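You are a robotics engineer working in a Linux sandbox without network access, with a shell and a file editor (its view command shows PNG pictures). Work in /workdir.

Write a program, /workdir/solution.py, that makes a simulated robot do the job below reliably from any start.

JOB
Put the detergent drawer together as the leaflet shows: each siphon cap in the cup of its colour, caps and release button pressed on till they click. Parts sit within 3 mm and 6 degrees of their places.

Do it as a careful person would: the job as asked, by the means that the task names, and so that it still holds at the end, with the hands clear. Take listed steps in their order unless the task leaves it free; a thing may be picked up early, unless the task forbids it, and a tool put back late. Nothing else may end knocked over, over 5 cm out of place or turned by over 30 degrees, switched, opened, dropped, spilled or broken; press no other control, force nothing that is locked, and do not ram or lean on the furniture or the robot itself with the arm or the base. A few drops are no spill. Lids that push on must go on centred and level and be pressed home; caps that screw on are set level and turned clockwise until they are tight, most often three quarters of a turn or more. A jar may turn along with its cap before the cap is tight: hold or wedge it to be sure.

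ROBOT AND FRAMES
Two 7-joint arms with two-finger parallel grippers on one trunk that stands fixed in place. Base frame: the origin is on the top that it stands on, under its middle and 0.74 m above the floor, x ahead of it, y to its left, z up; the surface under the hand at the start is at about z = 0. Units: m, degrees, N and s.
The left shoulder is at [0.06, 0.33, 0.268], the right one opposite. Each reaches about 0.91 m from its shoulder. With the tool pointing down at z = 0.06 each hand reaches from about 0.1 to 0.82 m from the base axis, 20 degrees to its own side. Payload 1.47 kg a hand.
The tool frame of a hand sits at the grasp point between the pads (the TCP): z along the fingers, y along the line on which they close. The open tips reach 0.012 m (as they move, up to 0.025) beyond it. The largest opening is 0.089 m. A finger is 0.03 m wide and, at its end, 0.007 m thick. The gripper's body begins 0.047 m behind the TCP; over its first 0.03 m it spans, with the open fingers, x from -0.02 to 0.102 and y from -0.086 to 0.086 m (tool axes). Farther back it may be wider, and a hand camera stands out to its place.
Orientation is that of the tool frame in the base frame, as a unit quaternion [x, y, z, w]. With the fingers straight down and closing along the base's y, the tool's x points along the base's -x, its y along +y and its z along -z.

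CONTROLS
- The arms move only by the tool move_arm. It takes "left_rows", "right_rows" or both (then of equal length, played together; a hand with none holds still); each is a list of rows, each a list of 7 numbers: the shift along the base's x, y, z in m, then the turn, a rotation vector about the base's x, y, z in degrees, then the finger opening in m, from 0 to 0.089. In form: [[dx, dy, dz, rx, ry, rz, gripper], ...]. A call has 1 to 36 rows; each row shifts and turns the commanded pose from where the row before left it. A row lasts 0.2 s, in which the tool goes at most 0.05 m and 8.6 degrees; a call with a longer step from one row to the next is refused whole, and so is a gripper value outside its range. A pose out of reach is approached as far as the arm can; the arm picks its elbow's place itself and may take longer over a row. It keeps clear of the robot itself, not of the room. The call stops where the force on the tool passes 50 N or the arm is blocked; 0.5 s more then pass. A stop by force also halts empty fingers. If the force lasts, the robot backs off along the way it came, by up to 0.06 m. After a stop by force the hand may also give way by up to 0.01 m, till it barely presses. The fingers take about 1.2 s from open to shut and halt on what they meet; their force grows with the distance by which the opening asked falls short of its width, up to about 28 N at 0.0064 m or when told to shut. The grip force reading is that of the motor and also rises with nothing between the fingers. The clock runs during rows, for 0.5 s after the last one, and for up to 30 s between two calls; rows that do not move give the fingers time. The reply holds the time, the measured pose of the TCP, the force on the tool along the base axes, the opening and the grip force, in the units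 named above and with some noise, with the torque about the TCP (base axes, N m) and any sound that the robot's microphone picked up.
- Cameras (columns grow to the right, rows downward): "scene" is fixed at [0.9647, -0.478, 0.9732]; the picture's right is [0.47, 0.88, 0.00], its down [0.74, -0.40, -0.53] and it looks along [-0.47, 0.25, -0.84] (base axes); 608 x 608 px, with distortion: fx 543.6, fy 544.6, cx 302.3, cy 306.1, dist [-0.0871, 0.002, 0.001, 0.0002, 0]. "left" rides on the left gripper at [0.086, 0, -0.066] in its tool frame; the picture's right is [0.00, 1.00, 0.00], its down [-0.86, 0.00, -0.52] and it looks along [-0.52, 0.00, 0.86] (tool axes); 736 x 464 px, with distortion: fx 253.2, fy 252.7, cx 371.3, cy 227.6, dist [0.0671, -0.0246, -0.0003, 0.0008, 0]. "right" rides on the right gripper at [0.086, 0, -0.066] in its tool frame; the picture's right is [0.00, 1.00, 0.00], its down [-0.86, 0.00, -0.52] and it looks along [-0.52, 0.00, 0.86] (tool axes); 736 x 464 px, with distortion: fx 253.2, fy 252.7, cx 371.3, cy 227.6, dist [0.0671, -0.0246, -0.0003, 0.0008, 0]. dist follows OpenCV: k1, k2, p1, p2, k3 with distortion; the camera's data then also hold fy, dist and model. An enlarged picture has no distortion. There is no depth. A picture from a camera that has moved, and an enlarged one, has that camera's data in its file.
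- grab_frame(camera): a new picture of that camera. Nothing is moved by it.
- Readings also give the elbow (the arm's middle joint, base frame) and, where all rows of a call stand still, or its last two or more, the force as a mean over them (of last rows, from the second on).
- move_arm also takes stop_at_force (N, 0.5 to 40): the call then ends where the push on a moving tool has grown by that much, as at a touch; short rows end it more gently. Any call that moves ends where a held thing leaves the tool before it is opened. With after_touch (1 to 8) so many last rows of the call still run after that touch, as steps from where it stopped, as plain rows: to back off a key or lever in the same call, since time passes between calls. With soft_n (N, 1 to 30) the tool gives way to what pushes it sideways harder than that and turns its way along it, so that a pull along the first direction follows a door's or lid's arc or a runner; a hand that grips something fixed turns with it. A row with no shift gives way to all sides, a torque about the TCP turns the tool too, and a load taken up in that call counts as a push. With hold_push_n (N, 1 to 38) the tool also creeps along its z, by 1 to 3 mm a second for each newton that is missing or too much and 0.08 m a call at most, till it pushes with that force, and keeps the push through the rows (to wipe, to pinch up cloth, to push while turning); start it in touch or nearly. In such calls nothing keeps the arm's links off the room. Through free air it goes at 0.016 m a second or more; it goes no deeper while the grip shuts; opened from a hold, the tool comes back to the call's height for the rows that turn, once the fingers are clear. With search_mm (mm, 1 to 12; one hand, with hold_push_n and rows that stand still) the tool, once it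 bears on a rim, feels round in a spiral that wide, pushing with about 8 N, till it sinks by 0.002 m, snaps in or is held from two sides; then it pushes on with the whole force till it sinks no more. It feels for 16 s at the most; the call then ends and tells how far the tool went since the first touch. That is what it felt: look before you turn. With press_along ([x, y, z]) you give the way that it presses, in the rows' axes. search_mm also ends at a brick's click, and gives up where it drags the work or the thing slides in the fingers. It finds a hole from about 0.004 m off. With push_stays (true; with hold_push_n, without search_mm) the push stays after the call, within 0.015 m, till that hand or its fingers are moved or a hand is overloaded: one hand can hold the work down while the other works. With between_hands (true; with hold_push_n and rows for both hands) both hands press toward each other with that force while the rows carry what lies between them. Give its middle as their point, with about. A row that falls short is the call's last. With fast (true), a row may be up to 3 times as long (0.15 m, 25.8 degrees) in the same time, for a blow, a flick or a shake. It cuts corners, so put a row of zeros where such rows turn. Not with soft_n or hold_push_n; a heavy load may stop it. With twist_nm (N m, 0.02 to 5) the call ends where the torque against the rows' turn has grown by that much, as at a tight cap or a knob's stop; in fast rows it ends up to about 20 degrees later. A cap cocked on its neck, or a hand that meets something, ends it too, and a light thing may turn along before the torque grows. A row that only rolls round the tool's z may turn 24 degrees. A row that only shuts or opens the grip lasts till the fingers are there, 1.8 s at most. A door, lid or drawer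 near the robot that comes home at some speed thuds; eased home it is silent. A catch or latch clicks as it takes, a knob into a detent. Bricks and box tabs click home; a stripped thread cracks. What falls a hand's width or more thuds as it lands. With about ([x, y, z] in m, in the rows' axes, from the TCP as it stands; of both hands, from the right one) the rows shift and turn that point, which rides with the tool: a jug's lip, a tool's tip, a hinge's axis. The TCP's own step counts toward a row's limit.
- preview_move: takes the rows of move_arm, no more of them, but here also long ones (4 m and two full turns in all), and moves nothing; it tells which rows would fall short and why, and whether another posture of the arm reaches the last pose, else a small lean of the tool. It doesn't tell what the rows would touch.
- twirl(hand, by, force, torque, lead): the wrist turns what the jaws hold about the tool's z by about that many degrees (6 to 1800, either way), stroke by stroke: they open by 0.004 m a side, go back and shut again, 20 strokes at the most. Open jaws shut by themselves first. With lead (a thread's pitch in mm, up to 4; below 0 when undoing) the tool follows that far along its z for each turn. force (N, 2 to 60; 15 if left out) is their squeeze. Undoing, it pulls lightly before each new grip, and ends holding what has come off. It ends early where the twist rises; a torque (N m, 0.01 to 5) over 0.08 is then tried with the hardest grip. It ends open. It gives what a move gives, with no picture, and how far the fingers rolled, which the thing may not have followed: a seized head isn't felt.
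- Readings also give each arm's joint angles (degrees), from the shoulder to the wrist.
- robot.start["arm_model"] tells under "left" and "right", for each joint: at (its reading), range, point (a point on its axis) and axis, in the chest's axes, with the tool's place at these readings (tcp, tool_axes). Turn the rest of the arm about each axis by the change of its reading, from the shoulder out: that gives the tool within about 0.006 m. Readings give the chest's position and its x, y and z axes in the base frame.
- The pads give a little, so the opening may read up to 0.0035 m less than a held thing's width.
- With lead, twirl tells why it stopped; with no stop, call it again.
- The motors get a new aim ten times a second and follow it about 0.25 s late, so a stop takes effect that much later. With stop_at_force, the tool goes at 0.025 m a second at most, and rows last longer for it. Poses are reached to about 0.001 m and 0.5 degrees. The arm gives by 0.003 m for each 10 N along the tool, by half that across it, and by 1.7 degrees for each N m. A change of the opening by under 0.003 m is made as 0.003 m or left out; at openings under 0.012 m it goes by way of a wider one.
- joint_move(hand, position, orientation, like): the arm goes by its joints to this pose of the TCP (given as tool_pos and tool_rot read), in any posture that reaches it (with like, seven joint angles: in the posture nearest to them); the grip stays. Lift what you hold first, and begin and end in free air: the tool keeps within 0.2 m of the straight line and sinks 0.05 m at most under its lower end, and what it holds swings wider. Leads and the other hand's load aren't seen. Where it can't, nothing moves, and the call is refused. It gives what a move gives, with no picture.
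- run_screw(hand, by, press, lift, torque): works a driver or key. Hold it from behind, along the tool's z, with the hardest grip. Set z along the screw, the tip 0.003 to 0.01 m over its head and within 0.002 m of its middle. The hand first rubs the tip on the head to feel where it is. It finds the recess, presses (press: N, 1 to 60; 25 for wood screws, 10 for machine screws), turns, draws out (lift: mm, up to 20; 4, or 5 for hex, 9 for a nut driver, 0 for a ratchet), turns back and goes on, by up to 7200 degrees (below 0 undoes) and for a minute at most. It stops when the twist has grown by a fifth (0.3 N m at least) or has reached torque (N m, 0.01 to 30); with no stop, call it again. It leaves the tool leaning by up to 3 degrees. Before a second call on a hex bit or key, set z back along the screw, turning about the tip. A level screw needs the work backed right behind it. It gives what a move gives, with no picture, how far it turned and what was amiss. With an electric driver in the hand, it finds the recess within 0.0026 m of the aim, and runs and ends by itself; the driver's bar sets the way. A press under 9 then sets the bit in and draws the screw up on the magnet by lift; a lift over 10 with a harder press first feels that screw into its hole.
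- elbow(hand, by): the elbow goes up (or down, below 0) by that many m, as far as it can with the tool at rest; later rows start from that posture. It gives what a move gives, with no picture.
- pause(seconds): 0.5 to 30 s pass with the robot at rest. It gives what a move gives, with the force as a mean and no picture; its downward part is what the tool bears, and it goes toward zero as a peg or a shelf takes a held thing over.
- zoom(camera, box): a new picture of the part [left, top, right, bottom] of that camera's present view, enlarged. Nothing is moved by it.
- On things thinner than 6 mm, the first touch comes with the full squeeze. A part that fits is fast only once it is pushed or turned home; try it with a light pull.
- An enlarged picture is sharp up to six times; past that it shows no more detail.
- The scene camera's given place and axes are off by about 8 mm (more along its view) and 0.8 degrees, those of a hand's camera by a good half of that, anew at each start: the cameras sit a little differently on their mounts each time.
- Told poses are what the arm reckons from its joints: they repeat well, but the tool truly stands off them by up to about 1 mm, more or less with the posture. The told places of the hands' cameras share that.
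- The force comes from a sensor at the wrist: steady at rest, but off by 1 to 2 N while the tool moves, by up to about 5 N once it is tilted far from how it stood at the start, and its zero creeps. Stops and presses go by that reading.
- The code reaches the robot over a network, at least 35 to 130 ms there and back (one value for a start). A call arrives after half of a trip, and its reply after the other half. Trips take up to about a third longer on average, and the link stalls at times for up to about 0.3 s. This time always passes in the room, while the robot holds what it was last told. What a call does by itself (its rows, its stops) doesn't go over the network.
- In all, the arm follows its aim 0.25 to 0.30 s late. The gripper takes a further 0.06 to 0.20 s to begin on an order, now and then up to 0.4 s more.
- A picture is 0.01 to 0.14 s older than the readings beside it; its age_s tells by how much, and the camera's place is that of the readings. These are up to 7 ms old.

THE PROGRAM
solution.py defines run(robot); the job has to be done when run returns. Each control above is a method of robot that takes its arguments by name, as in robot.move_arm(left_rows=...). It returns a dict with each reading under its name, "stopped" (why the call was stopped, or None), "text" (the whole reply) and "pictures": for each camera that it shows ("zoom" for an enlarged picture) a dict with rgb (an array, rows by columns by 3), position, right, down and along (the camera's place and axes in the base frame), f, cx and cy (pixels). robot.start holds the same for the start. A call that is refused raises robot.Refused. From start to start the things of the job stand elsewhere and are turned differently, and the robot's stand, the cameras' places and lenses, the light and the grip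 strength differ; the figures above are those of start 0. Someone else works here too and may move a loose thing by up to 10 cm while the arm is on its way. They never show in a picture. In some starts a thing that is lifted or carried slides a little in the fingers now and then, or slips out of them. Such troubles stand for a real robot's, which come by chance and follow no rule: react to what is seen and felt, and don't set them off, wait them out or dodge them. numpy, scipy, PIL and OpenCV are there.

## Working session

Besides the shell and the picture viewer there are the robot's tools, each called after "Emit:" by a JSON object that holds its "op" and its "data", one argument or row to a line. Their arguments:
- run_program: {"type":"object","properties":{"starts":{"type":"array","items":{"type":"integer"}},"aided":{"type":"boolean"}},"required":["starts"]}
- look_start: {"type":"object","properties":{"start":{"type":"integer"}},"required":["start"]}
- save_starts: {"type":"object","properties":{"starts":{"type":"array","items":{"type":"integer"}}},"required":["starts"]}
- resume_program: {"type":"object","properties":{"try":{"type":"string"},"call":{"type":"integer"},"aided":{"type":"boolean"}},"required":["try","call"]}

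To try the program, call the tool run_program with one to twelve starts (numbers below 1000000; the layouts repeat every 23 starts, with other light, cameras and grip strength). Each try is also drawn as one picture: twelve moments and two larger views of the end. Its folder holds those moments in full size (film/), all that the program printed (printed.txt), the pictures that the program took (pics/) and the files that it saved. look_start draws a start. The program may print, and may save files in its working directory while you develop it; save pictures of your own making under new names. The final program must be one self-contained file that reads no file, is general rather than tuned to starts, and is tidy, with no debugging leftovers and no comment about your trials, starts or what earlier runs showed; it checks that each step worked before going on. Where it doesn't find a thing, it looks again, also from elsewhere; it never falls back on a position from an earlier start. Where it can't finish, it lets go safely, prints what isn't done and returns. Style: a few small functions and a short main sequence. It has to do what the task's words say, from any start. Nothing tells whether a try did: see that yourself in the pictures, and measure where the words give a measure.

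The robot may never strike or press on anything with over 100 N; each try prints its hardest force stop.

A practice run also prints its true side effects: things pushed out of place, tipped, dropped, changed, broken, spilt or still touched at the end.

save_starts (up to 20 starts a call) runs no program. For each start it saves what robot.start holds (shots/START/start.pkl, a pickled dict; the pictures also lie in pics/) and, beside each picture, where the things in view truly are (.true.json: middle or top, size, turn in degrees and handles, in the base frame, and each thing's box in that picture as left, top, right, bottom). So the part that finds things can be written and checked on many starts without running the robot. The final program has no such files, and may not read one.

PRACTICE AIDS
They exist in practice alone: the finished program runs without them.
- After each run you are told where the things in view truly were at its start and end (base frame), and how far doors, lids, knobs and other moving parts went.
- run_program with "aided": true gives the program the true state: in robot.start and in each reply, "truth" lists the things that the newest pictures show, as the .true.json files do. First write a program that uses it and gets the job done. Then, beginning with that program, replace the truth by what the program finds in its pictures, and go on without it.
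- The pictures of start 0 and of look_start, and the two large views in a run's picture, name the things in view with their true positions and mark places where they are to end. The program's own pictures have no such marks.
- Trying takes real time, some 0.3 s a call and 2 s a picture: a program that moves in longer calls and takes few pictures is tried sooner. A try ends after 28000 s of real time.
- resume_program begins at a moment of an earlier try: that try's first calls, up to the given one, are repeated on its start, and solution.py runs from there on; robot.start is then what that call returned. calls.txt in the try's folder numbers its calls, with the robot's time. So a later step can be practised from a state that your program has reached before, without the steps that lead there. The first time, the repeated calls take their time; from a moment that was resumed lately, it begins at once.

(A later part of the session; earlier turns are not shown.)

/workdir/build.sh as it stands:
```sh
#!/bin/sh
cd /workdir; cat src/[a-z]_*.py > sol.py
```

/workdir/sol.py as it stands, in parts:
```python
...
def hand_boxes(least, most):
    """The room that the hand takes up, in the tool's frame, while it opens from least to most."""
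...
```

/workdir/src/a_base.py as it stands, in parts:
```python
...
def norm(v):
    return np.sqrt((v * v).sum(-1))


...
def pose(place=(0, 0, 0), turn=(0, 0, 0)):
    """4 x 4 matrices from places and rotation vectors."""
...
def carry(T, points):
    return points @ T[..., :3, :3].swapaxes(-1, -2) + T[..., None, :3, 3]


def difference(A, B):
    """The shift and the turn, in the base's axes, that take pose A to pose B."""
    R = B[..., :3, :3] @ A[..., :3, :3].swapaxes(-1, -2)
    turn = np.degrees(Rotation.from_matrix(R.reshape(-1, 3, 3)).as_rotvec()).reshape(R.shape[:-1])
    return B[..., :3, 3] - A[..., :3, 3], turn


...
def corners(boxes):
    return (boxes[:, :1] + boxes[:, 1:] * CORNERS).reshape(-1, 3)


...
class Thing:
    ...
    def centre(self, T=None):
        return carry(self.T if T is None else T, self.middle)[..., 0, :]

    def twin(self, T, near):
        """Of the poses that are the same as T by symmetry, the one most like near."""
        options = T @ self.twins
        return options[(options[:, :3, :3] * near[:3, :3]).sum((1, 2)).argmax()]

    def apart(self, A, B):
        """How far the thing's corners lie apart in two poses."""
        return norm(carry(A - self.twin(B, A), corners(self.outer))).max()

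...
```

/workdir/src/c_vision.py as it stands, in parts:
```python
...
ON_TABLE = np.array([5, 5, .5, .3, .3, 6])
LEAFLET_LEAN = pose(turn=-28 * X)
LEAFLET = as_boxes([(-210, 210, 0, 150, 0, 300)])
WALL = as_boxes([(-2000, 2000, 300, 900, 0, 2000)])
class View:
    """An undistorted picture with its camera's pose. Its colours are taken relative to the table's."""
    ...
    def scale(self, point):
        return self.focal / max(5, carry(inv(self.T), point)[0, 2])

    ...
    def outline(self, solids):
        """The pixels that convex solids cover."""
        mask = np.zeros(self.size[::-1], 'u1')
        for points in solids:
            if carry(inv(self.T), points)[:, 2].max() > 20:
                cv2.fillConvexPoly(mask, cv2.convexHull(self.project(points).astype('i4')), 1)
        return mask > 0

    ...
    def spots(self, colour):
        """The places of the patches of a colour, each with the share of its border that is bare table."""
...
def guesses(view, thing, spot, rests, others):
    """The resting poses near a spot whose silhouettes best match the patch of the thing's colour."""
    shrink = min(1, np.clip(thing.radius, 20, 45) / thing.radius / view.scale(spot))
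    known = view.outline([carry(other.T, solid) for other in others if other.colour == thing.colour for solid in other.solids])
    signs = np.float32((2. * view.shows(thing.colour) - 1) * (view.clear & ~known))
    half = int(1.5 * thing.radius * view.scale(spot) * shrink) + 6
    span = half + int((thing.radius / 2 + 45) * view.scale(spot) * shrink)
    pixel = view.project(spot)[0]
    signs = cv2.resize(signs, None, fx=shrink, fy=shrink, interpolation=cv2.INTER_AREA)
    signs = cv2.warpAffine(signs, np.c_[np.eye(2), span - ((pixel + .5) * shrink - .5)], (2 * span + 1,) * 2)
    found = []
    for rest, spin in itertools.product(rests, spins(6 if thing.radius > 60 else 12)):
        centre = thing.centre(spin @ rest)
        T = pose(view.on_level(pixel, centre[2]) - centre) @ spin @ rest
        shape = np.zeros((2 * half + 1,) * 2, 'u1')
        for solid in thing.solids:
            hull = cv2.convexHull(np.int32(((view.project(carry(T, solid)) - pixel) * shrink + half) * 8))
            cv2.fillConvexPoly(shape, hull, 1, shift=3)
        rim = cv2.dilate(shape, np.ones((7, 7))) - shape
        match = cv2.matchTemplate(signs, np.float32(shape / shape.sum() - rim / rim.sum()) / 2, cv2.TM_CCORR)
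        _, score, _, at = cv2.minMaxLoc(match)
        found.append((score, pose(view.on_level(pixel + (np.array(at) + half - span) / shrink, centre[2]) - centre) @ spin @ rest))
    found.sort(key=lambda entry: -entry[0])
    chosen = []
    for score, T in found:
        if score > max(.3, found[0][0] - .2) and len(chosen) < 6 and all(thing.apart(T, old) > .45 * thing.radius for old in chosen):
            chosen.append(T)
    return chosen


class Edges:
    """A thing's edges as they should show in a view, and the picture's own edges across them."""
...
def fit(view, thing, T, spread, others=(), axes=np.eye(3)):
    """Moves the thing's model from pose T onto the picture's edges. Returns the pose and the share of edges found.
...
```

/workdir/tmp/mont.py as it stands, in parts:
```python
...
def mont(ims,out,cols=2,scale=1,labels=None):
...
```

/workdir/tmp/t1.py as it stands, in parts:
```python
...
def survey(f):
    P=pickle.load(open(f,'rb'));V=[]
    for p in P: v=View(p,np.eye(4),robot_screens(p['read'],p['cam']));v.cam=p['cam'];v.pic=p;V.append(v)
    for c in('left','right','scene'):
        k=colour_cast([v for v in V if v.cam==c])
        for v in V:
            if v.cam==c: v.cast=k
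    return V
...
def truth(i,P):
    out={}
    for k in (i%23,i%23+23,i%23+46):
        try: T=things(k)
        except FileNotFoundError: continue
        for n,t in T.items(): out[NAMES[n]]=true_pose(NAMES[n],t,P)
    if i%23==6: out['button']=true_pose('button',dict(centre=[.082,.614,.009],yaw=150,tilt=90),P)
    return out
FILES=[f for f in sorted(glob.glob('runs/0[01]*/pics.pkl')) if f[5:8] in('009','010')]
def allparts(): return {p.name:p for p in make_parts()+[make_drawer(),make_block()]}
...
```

View /workdir/tmp/v.png

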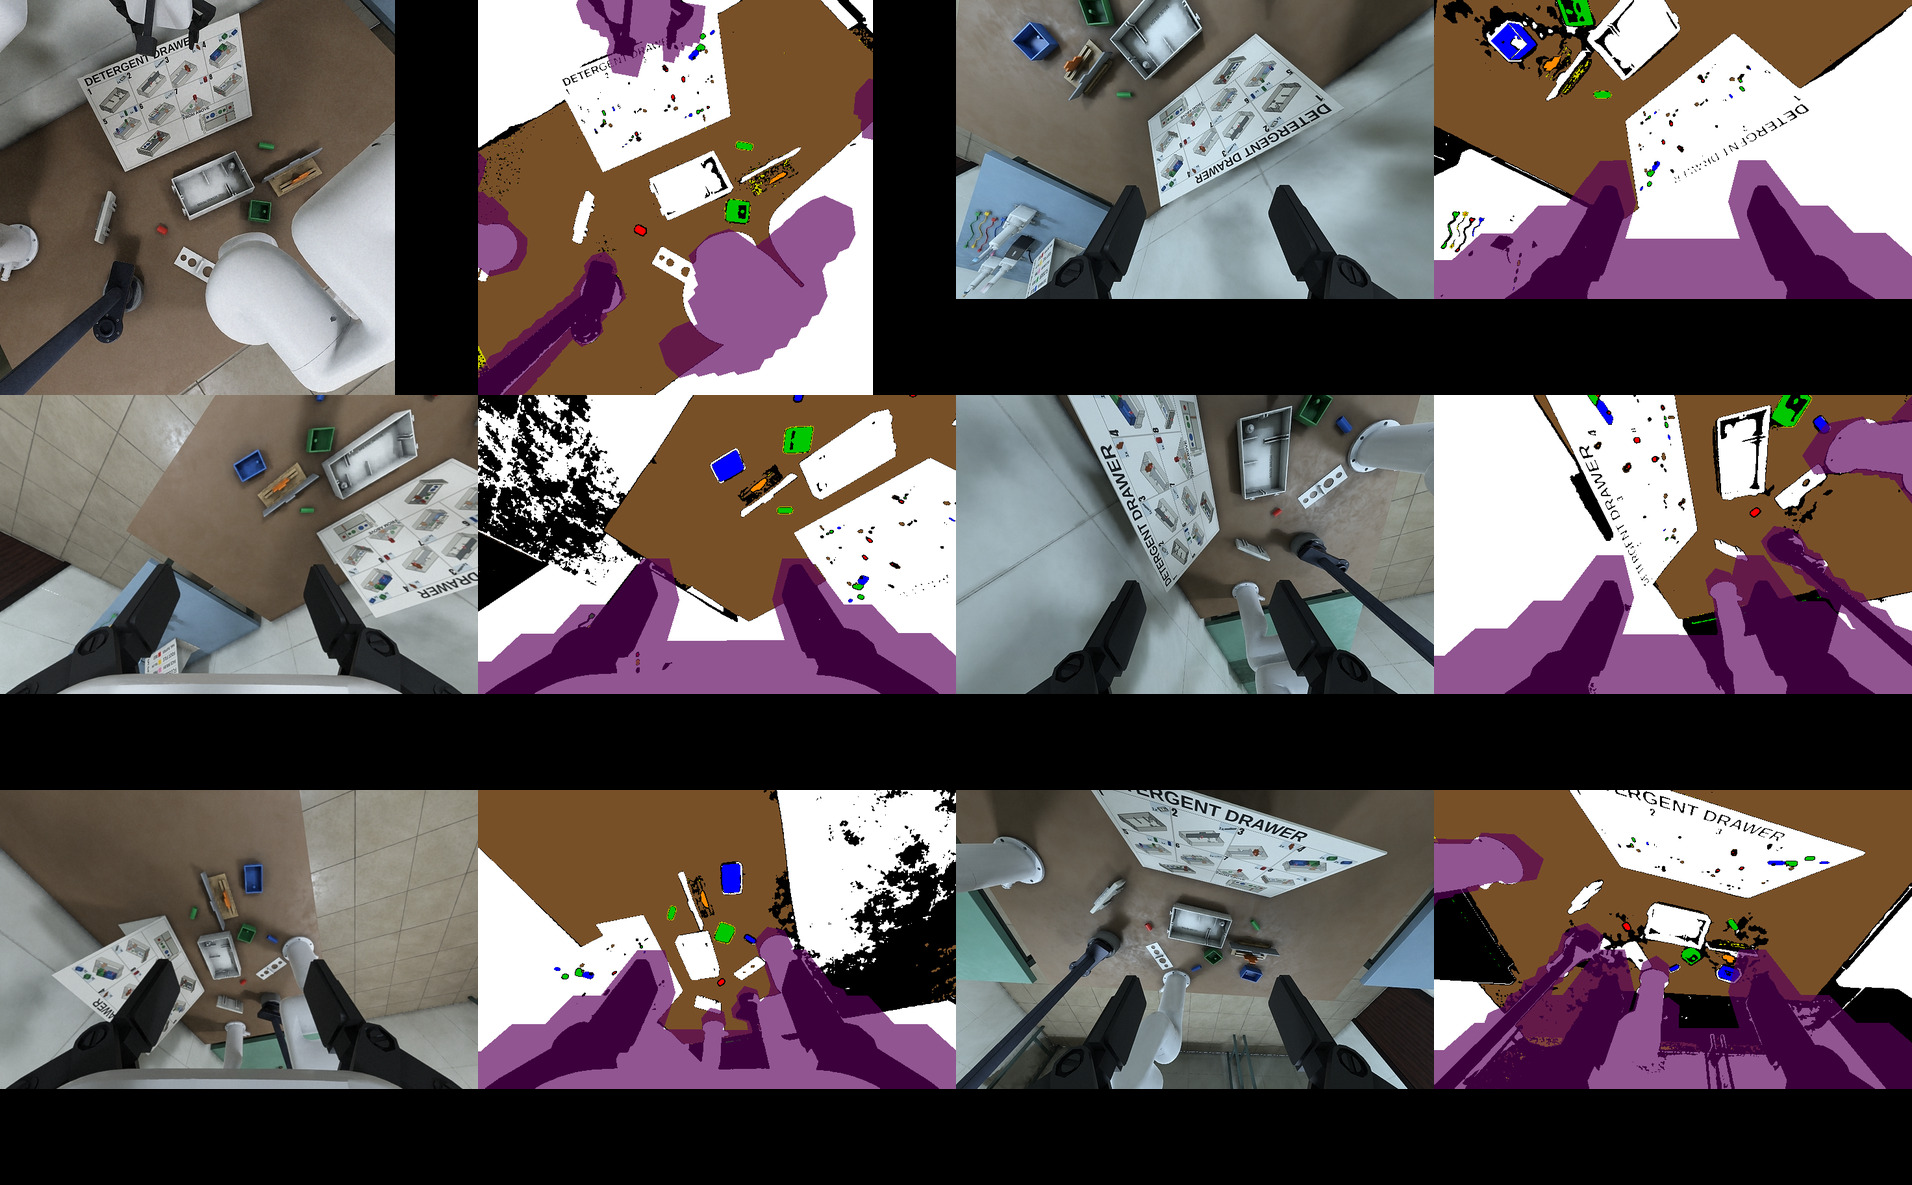

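```bash
cd /workdir; python3 tmp/t2.py
```

```text
-100 [0.95 1.11 1.37 1.71 1.38 0.95]
-96.5 [1.02 1.22 1.44 1.7  1.13 0.82]
-93 [1.09 1.29 1.46 1.48 0.94 0.72]
23 [0.02 0.06 0.04 0.04 0.05]
26 [0.02 0.06 0.05 0.05 0.34]
29 [0.03 0.08 0.06 0.57 0.39]
32 [ 0.09  0.44  0.74  0.27 -0.07]
```

```bash
cd /workdir; sed -i 's/LEAFLET_LEAN = pose(turn=-28 \* X)/LEAFLET_LEAN = pose(turn=-30 * X)/; s/(-210, 210, 0, 150, 0, 300)/(-210, 210, 0, 150, 0, 305)/' src/c_vision.py; cat >> src/c_vision.py <<'E'


def recognise(view, thing, spot, rests, spread, others):
    """The fitted poses of the thing near a spot with their qualities, best first."""
    fits = [fit(view, thing, T, spread, others) for T in guesses(view, thing, spot, rests, others)]
    return sorted(fits, key=lambda entry: -entry[1])
E
./build.sh; cat > tmp/t3.py <<'E'
from t1 import *
P=allparts()
for f in FILES:
    i=int(f.split('start')[1].split('/')[0]);V=survey(f);T=truth(i,P);L=T['leaflet']@pose([0,-97,0])@LEAFLET_LEAN
    for v in V: v.clear&=~v.outline([np.maximum(carry(L,corners(LEAFLET+[[0,0,0],[10,10,10]])),[-1e4,-1e4,0])])
    t=time.time();out=[]
    for col in('white','blue','green','red','orange'):
        S=np.array([[*p[:2],s] for v in V for p,s in v.spots(col) if s>.3])
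        while len(S):
            near=norm(S[:,None,:2]-S[:,:2])<40;k=(near@S[:,2]).argmax();c=np.average(S[near[k],:2],0,S[near[k],2]);vote=near[k]@S[:,2];S=S[~near[k]]
            n=min((n for n in T if n in P and P[n].colour==col),key=lambda n:norm(P[n].centre(T[n])[:2]-c));d=norm(P[n].centre(T[n])[:2]-c)
            out.append(f'{n}:{vote:.1f}/{d:.0f}' if d<60 else f'[{col[0]}{vote:.1f}]')
    print(i,' '.join(out),round(time.time()-t,1))
E
python3 tmp/t1.py | cut -d']' -f5-; python3 tmp/t3.py
```

```text
 [  -4.02 -100.86] -0.7 3.27 2.1
 [   8.2  -102.63] 1.2 3.23 2.0
 [ -1.18 -99.26] -0.5 4.64 1.7
 [   8.2  -107.17] 1.5 3.83 1.5
 [   3.56 -104.28] -0.7 3.87 1.6
 [  -4.14 -100.23] -0.7 3.55 1.6
 [   3.55 -104.63] 0.9 4.03 1.6
 [  6.56 -93.87] 0.1 3.34 1.5
 [  6.41 -97.47] -0.8 3.34 1.5
 [ -0.28 -99.57] -0.4 4.31 1.7
 [  10.3  -100.04] 2.0 3.22 1.6
 [   8.68 -102.36] 0.3 3.21 1.7
 [   5.37 -103.57] 2.4 3.77 1.8
 [  6.18 -98.49] 0.4 4.78 1.7
 [ -6.65 -99.84] -1.2 3.57 2.5
0 drawer:6.9/6 [w5.0] cover:4.3/6 front:3.9/11 [w3.6] divider:3.0/21 [w1.2] [w1.2] [w1.0] [w0.9] [w0.9] [w0.8] [w0.8] [w0.8] [w0.8] [w0.8] [w0.8] [w0.8] [w0.7] [w0.7] [w0.7] [w0.6] [w0.5] [w0.5] [w0.5] [w0.5] [w0.5] [w0.5] [w0.4] [w0.4] [w0.4] [w0.4] [w0.4] [w0.3] [w0.3] [w0.3] [w0.3] blue cup:5.8/9 blue cap:5.4/6 green cup:5.7/9 green cap:5.5/8 button:4.7/4 flap:0.4/13 1.8
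3 drawer:5.7/6 cover:4.6/3 front:3.4/10 divider:2.5/13 [w2.4] [w1.6] [w1.5] [w1.4] [w1.0] [w1.0] [w0.9] [w0.9] [w0.9] [w0.9] [w0.9] [w0.9] [w0.8] [w0.8] [w0.8] [w0.8] [w0.8] [w0.8] [w0.8] divider:0.6/53 [w0.5] [w0.5] [w0.5] [w0.5] [w0.5] [w0.5] [w0.4] [w0.4] [w0.4] [w0.4] [w0.4] [w0.4] [w0.3] [w0.3] blue cap:4.5/3 blue cup:3.5/5 green cup:5.7/1 green cap:4.5/9 button:3.7/4 flap:1.5/11 1.8
6 front:5.3/5 drawer:4.2/4 divider:2.7/10 cover:2.5/6 [w2.2] [w1.7] [w1.6] divider:1.2/55 [w1.2] drawer:1.0/59 [w1.0] [w0.9] [w0.9] [w0.9] [w0.8] [w0.8] [w0.7] [w0.5] [w0.5] [w0.5] [w0.4] [w0.4] [w0.4] [w0.4] [w0.4] [w0.4] [w0.4] [w0.4] [w0.3] [w0.3] [w0.3] blue cap:5.0/4 blue cup:3.2/7 green cap:5.6/3 green cup:3.7/7 button:0.6/5 flap:2.5/1 1.8
1 drawer:4.3/8 front:3.7/6 divider:3.3/3 cover:2.8/1 [w2.7] [w2.4] [w1.5] [w1.0] [w0.9] [w0.9] [w0.9] [w0.9] [w0.9] [w0.8] [w0.8] [w0.8] [w0.8] [w0.7] [w0.6] [w0.6] [w0.5] [w0.5] [w0.5] [w0.5] [w0.4] [w0.4] [w0.4] [w0.4] [w0.4] [w0.3] [w0.3] blue cap:6.0/4 blue cup:5.3/4 green cup:5.8/5 green cap:2.8/11 button:5.4/2 flap:1.9/8 [o0.5] 1.8
10 cover:5.5/11 drawer:5.3/6 divider:3.9/7 front:2.8/59 front:2.0/21 [w1.5] [w1.2] [w1.1] [w0.9] [w0.9] [w0.9] [w0.9] [w0.8] [w0.8] [w0.7] [w0.5] [w0.4] [w0.4] [w0.4] [w0.4] blue cap:5.2/3 blue cup:3.8/7 green cup:5.5/8 green cap:5.5/5 button:5.5/3 flap:2.0/4 2.0
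12 drawer:5.9/4 cover:5.7/10 front:4.7/6 divider:4.4/6 [w3.6] [w2.9] [w2.3] [w1.0] [w0.9] [w0.9] [w0.9] [w0.9] [w0.9] [w0.9] [w0.8] [w0.8] [w0.8] [w0.7] [w0.7] [w0.7] [w0.7] [w0.5] [w0.5] [w0.4] [w0.4] [w0.3] [w0.3] [w0.3] [w0.3] [w0.3] [w0.3] [w0.3] blue cap:6.5/1 blue cup:5.4/4 green cup:6.7/1 green cap:4.7/8 button:5.5/4 flap:3.7/6 2.1
14 drawer:5.9/6 divider:4.1/5 front:3.6/13 [w2.9] cover:2.8/18 [w2.0] [w1.6] [w1.1] [w0.8] [w0.8] [w0.8] [w0.8] [w0.8] [w0.7] [w0.7] [w0.7] [w0.7] [w0.6] [w0.4] [w0.4] [w0.4] [w0.3] blue cup:5.4/2 blue cap:5.2/5 green cup:4.8/5 green cap:3.8/3 button:4.6/5 flap:2.4/6 2.1
15 drawer:6.1/6 front:5.1/5 cover:5.0/5 [w1.6] divider:1.2/13 [w1.0] [w0.9] [w0.9] [w0.9] [w0.9] [w0.9] [w0.9] [w0.8] [w0.8] [w0.8] [w0.7] [w0.7] [w0.7] [w0.7] [w0.6] [w0.5] [w0.5] [w0.5] [w0.4] [w0.4] [w0.4] [w0.4] [w0.4] [w0.4] [w0.3] [w0.3] divider:0.3/44 [w0.3] [w0.3] [w0.3] blue cup:4.0/8 blue cap:3.8/6 green cup:2.9/4 green cap:1.9/6 [g0.9] button:5.4/2 flap:1.5/30 2.0
19 front:5.8/7 cover:5.7/12 drawer:4.4/7 [w3.4] divider:3.3/9 [w1.8] [w1.8] [w1.0] [w0.9] drawer:0.9/57 [w0.9] [w0.8] [w0.7] [w0.7] [w0.7] [w0.7] [w0.7] [w0.5] [w0.5] [w0.5] [w0.4] [w0.4] [w0.4] [w0.3] [w0.3] [w0.3] blue cup:4.4/7 blue cap:4.1/9 green cup:5.4/1 green cap:3.2/15 button:4.6/10 flap:2.6/12 2.2
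2 drawer:5.0/4 front:3.9/7 cover:3.3/4 divider:3.3/4 [w2.5] [w2.3] [w2.2] [w1.7] [w0.9] [w0.9] [w0.9] front:0.9/57 [w0.8] [w0.8] [w0.8] [w0.8] [w0.8] [w0.8] [w0.8] [w0.7] [w0.7] [w0.5] [w0.5] [w0.5] [w0.5] [w0.4] blue cap:4.6/7 blue cup:3.9/1 green cup:5.2/0 green cap:4.3/4 button:3.4/7 flap:3.3/6 2.3
21 drawer:3.8/9 front:3.6/9 divider:3.5/22 [w2.6] cover:2.3/18 [w1.6] [w1.5] [w1.4] [w1.1] [w1.1] [w0.9] [w0.9] [w0.9] [w0.9] [w0.9] [w0.9] [w0.9] [w0.8] [w0.8] [w0.7] [w0.7] [w0.7] [w0.7] [w0.6] [w0.6] [w0.6] [w0.6] [w0.6] [w0.4] blue cup:4.4/2 blue cap:3.6/8 green cap:5.5/3 green cup:4.7/4 button:4.6/6 flap:2.7/9 2.3
4 drawer:5.5/9 [w4.1] cover:3.8/38 [w3.2] divider:2.7/21 [w0.9] front:0.9/47 [w0.9] [w0.9] [w0.8] [w0.8] [w0.8] [w0.7] [w0.5] [w0.5] [w0.5] [w0.4] [w0.4] [w0.4] [w0.3] blue cup:5.4/6 blue cap:4.6/3 green cup:5.7/4 green cap:4.6/1 button:4.2/7 flap:1.6/26 2.0
5 drawer:4.7/3 cover:3.9/7 [w3.2] divider:2.7/11 front:2.4/14 [w2.2] [w1.0] [w0.9] [w0.9] [w0.9] [w0.9] [w0.9] [w0.9] [w0.8] [w0.8] [w0.8] [w0.8] [w0.7] [w0.6] [w0.6] [w0.5] [w0.4] [w0.4] [w0.4] [w0.4] [w0.4] [w0.3] [w0.3] [w0.3] [w0.3] blue cup:4.3/1 blue cap:3.8/14 green cup:4.7/1 green cap:4.6/9 button:5.5/7 flap:1.2/5 1.8
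7 cover:5.4/14 front:5.4/10 drawer:4.9/10 divider:3.4/15 [w2.1] [w1.9] [w1.1] [w1.0] [w1.0] [w0.9] [w0.9] [w0.9] [w0.9] [w0.9] [w0.8] [w0.8] [w0.7] [w0.7] [w0.7] [w0.6] [w0.5] [w0.5] [w0.5] [w0.4] [w0.4] [w0.3] blue cap:5.6/4 blue cup:2.7/5 green cup:6.1/4 green cap:3.8/9 button:3.7/7 flap:2.4/10 1.9
8 drawer:5.0/11 cover:4.6/3 divider:3.3/3 front:2.1/51 [w1.6] [w1.4] [w1.2] [w1.2] [w1.1] [w1.0] [w0.9] [w0.9] [w0.8] [w0.7] front:0.7/39 cover:0.7/50 [w0.7] [w0.6] [w0.5] [w0.5] [w0.5] [w0.4] [w0.4] [w0.4] [w0.4] [w0.4] [w0.4] [w0.4] [w0.4] [w0.4] [w0.3] [w0.3] blue cap:4.5/6 blue cup:4.4/7 green cup:5.7/5 green cap:4.5/6 button:4.4/5 flap:1.1/14 2.3
```

```bash
cd /workdir; sed -i 's/len(chosen) < 6 and/len(chosen) < 12 and/' src/c_vision.py; ./build.sh; cat > tmp/t4.py <<'E'
from t1 import *
P=allparts();P['drawer'].rests=P['drawer'].rests[:1]
def overlay(v,thing,T,others=(),im=None,col=(255,0,0)):
    im=v.pic['rgb'].copy() if im is None else im;e=Edges(v,thing,T,others)
    for u,w in zip(e.pixels,e.weights): cv2.circle(im,tuple((u*16).astype(int)),20,col if w>.5 else (255,255,0),-1,cv2.LINE_AA,4)
    return im
if __name__=='__main__':
  P5=pickle.load(open('runs/005_start0/pics.pkl','rb'));T=truth(0,P);ims=[]
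  for n,idx in [('blue cup',range(0,6)),('green cup',range(6,12)),('cover',range(12,17)),('front',range(17,23)),('blue cap',range(23,26)),('button',range(26,30)),('drawer',range(30,37)),('divider',range(37,42)),('flap',range(37,42))]:
    for k in idx:
        p=P5[k];Tt=pose(p['tool_p']*1000);Tt[:3,:3]=p['tool_R']
        v=View(p,np.eye(4),[carry(Tt,corners(b[None]+[[0,0,0],[2,2,2]])) for b in hand_boxes(89,89)[:-4]]);v.pic=p;th=P[n]
        t=time.time();F=recognise(v,th,th.centre(T[n])+[8,-8,0],th.rests,np.array([6,6,4,1,1,6]),[]);dt=time.time()-t
        good=[q for Tf,q in F if th.apart(Tf,T[n])<14];bad=[q for Tf,q in F if th.apart(Tf,T[n])>=14]
        print(n,k,len(F),'good %.2f bad %.2f'%(max(good,default=0),max(bad,default=0)),'%.1fs'%dt,'mm/px %.2f'%(1/v.scale(th.centre(T[n]))),np.concatenate(difference(T[n],th.twin(F[0][0],T[n]))) if F else '')
        if k==idx[1] and F: ims.append(overlay(v,th,F[0][0]))
  mont(ims,'tmp/v.png',3,.8)
E
python3 tmp/t4.py
```

```text
blue cup 0 4 good 0.90 bad 1.00 0.9s mm/px 0.20 [ -3.19   3.34  17.82  52.46 172.05  -0.05]
blue cup 1 8 good 0.92 bad 0.92 0.8s mm/px 0.20 [  -1.12    1.53   23.97  -52.12 -171.97   -0.76]
blue cup 2 4 good 0.98 bad 0.98 0.7s mm/px 0.20 [-0.47  4.62 -1.18  0.18 -0.29  0.24]
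blue cup 3 8 good 0.95 bad 1.00 0.9s mm/px 0.19 [  2.85   3.49  31.02  52.08 171.86   0.28]
blue cup 4 4 good 0.93 bad 1.00 0.7s mm/px 0.20 [  3.14   0.17  30.69  51.82 171.41  -0.43]
blue cup 5 8 good 0.96 bad 1.00 0.8s mm/px 0.19 [  1.56  -3.    30.97 171.96 -52.22   1.25]
green cup 6 12 good 0.99 bad 0.98 0.9s mm/px 0.20 [ 0.04  4.63  1.26  0.04 -0.7   0.25]
green cup 7 12 good 0.96 bad 1.00 1.0s mm/px 0.20 [   2.51   -0.01   22.01  -48.88 -172.81   -1.02]
green cup 8 12 good 0.93 bad 0.88 1.0s mm/px 0.20 [-2.8   3.82 -1.34  0.31  0.04  0.5 ]
green cup 9 8 good 0.97 bad 0.99 0.8s mm/px 0.19 [  2.72   2.99  30.51 156.76  87.72   0.28]
green cup 10 12 good 0.98 bad 1.00 1.0s mm/px 0.20 [  3.67  -0.12  30.73 156.73  87.75  -0.32]
green cup 11 8 good 0.96 bad 0.97 0.9s mm/px 0.19 [  1.88  -3.44  30.73 157.13  87.73  -0.01]
cover 12 6 good 0.94 bad 0.60 0.7s mm/px 0.24 [-3.96  4.1  -7.57  0.2   0.55  0.16]
cover 13 7 good 0.95 bad 0.55 0.8s mm/px 0.24 [-0.8   4.36 -8.48  0.78  0.3   0.1 ]
cover 14 5 good 0.00 bad 0.66 0.7s mm/px 0.24 [  4.1    2.2    7.84 157.16 -85.34 -17.04]
cover 15 8 good 0.98 bad 0.59 0.8s mm/px 0.24 [ 1.82 -0.36 -7.67  0.32 -0.25  0.18]
cover 16 6 good 0.99 bad 0.56 0.7s mm/px 0.24 [-0.48 -2.9  -7.87 -0.05 -0.54  0.13]
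front 17 4 good 0.78 bad 0.72 0.7s mm/px 0.25 [ 1.73  2.15 -8.87  0.42 -0.54 -0.33]
front 18 12 good 0.00 bad 0.18 1.1s mm/px 0.25 [  88.53    0.28   56.37 -175.84  -37.65   -0.77]
front 19 12 good 0.55 bad 0.47 1.2s mm/px 0.25 [ 0.53  3.66 -5.3   0.58 -0.85 -0.72]
front 20 8 good 0.84 bad 0.62 0.9s mm/px 0.25 [-1.35  4.83 -5.78 -0.29  0.27 -0.16]
front 21 5 good 0.81 bad 0.58 0.8s mm/px 0.25 [-6.17  2.77 -8.47  0.14  0.82 -0.25]
front 22 8 good 0.82 bad 0.59 0.9s mm/px 0.25 [-6.5   0.86 -8.66 -0.06  0.47 -0.32]
blue cap 23 4 good 0.89 bad 0.97 0.3s mm/px 0.16 [-20.82  42.68  -7.03 160.89  61.75  47.83]
blue cap 24 4 good 0.80 bad 0.87 0.2s mm/px 0.16 [ -13.01   39.21   -5.73 -166.35  -63.86  -20.28]
blue cap 25 2 good 0.82 bad 0.91 0.2s mm/px 0.16 [-15.6   45.91  -7.71   7.31   2.81 179.08]
button 26 2 good 0.86 bad 0.91 0.2s mm/px 0.16 [ -30.69   -4.94   -4.02   51.61 -168.85   -4.41]
button 27 6 good 0.82 bad 0.95 0.3s mm/px 0.16 [ -23.21   -3.02   -7.85    4.55  -14.91 -178.67]
button 28 4 good 0.86 bad 0.92 0.2s mm/px 0.16 [-28.14 -10.84  -7.44 -48.15 157.49 -69.97]
button 29 2 good 0.83 bad 0.96 0.2s mm/px 0.16 [ -24.21   -6.38   -5.16   44.55 -145.72   91.62]
drawer 30 2 good 0.86 bad 0.51 0.4s mm/px 0.43 [ 1.36  5.26 -7.48  0.67 -0.39 -0.66]
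drawer 31 2 good 0.81 bad 0.53 0.4s mm/px 0.43 [ 2.44  0.94 -8.73  0.64 -0.44 -0.36]
drawer 32 2 good 0.86 bad 0.50 0.4s mm/px 0.43 [ 0.94 -3.29 -8.27  0.18 -0.7  -0.26]
drawer 33 2 good 0.85 bad 0.58 0.4s mm/px 0.43 [-2.84 -3.88 -8.01 -0.26 -0.54 -0.22]
drawer 34 2 good 0.85 bad 0.56 0.4s mm/px 0.43 [-5.15 -2.04 -8.18 -0.65 -0.16 -0.29]
drawer 35 2 good 0.83 bad 0.55 0.4s mm/px 0.43 [-5.4  -0.04 -8.68 -0.57  0.47 -0.37]
drawer 36 2 good 0.87 bad 0.53 0.4s mm/px 0.43 [-1.94  4.48 -8.79  0.42  0.67 -0.42]
divider 37 2 good 0.90 bad 0.29 0.4s mm/px 0.35 [ 3.36 -1.7  -1.27 -0.29 -0.12 -0.23]
divider 38 7 good 0.77 bad 0.47 0.6s mm/px 0.36 [ 3.04 -1.99 -2.46 -0.32  0.14 -0.15]
divider 39 4 good 0.95 bad 0.42 0.5s mm/px 0.35 [ 3.63  1.2  -1.95 -0.22  0.1  -0.09]
divider 40 1 good 0.91 bad 0.00 0.3s mm/px 0.34 [ 1.6   2.99 -2.8  -0.12  0.37  0.  ]
divider 41 3 good 0.91 bad 0.38 0.4s mm/px 0.35 [ 1.14 -3.96 -1.56 -0.39  0.39 -0.17]
flap 37 1 good 0.78 bad 0.00 0.1s mm/px 0.33 [ 4.26 -1.41 -1.79 -0.18 -1.06 -0.25]
flap 38 12 good 0.79 bad 0.48 0.6s mm/px 0.32 [ 2.97 -1.66 -1.39 -0.65  1.58 -0.06]
flap 39 1 good 0.76 bad 0.00 0.1s mm/px 0.33 [ 5.26  2.81 -0.97  0.94 -1.28 -0.79]
flap 40 1 good 0.00 bad 0.50 0.1s mm/px 0.34 [-1.07 26.34 -4.34  1.25 -2.25  5.72]
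flap 41 1 good 0.63 bad 0.00 0.1s mm/px 0.33 [ 0.19 -2.78 -2.43  0.21  1.19 -0.3 ]
```

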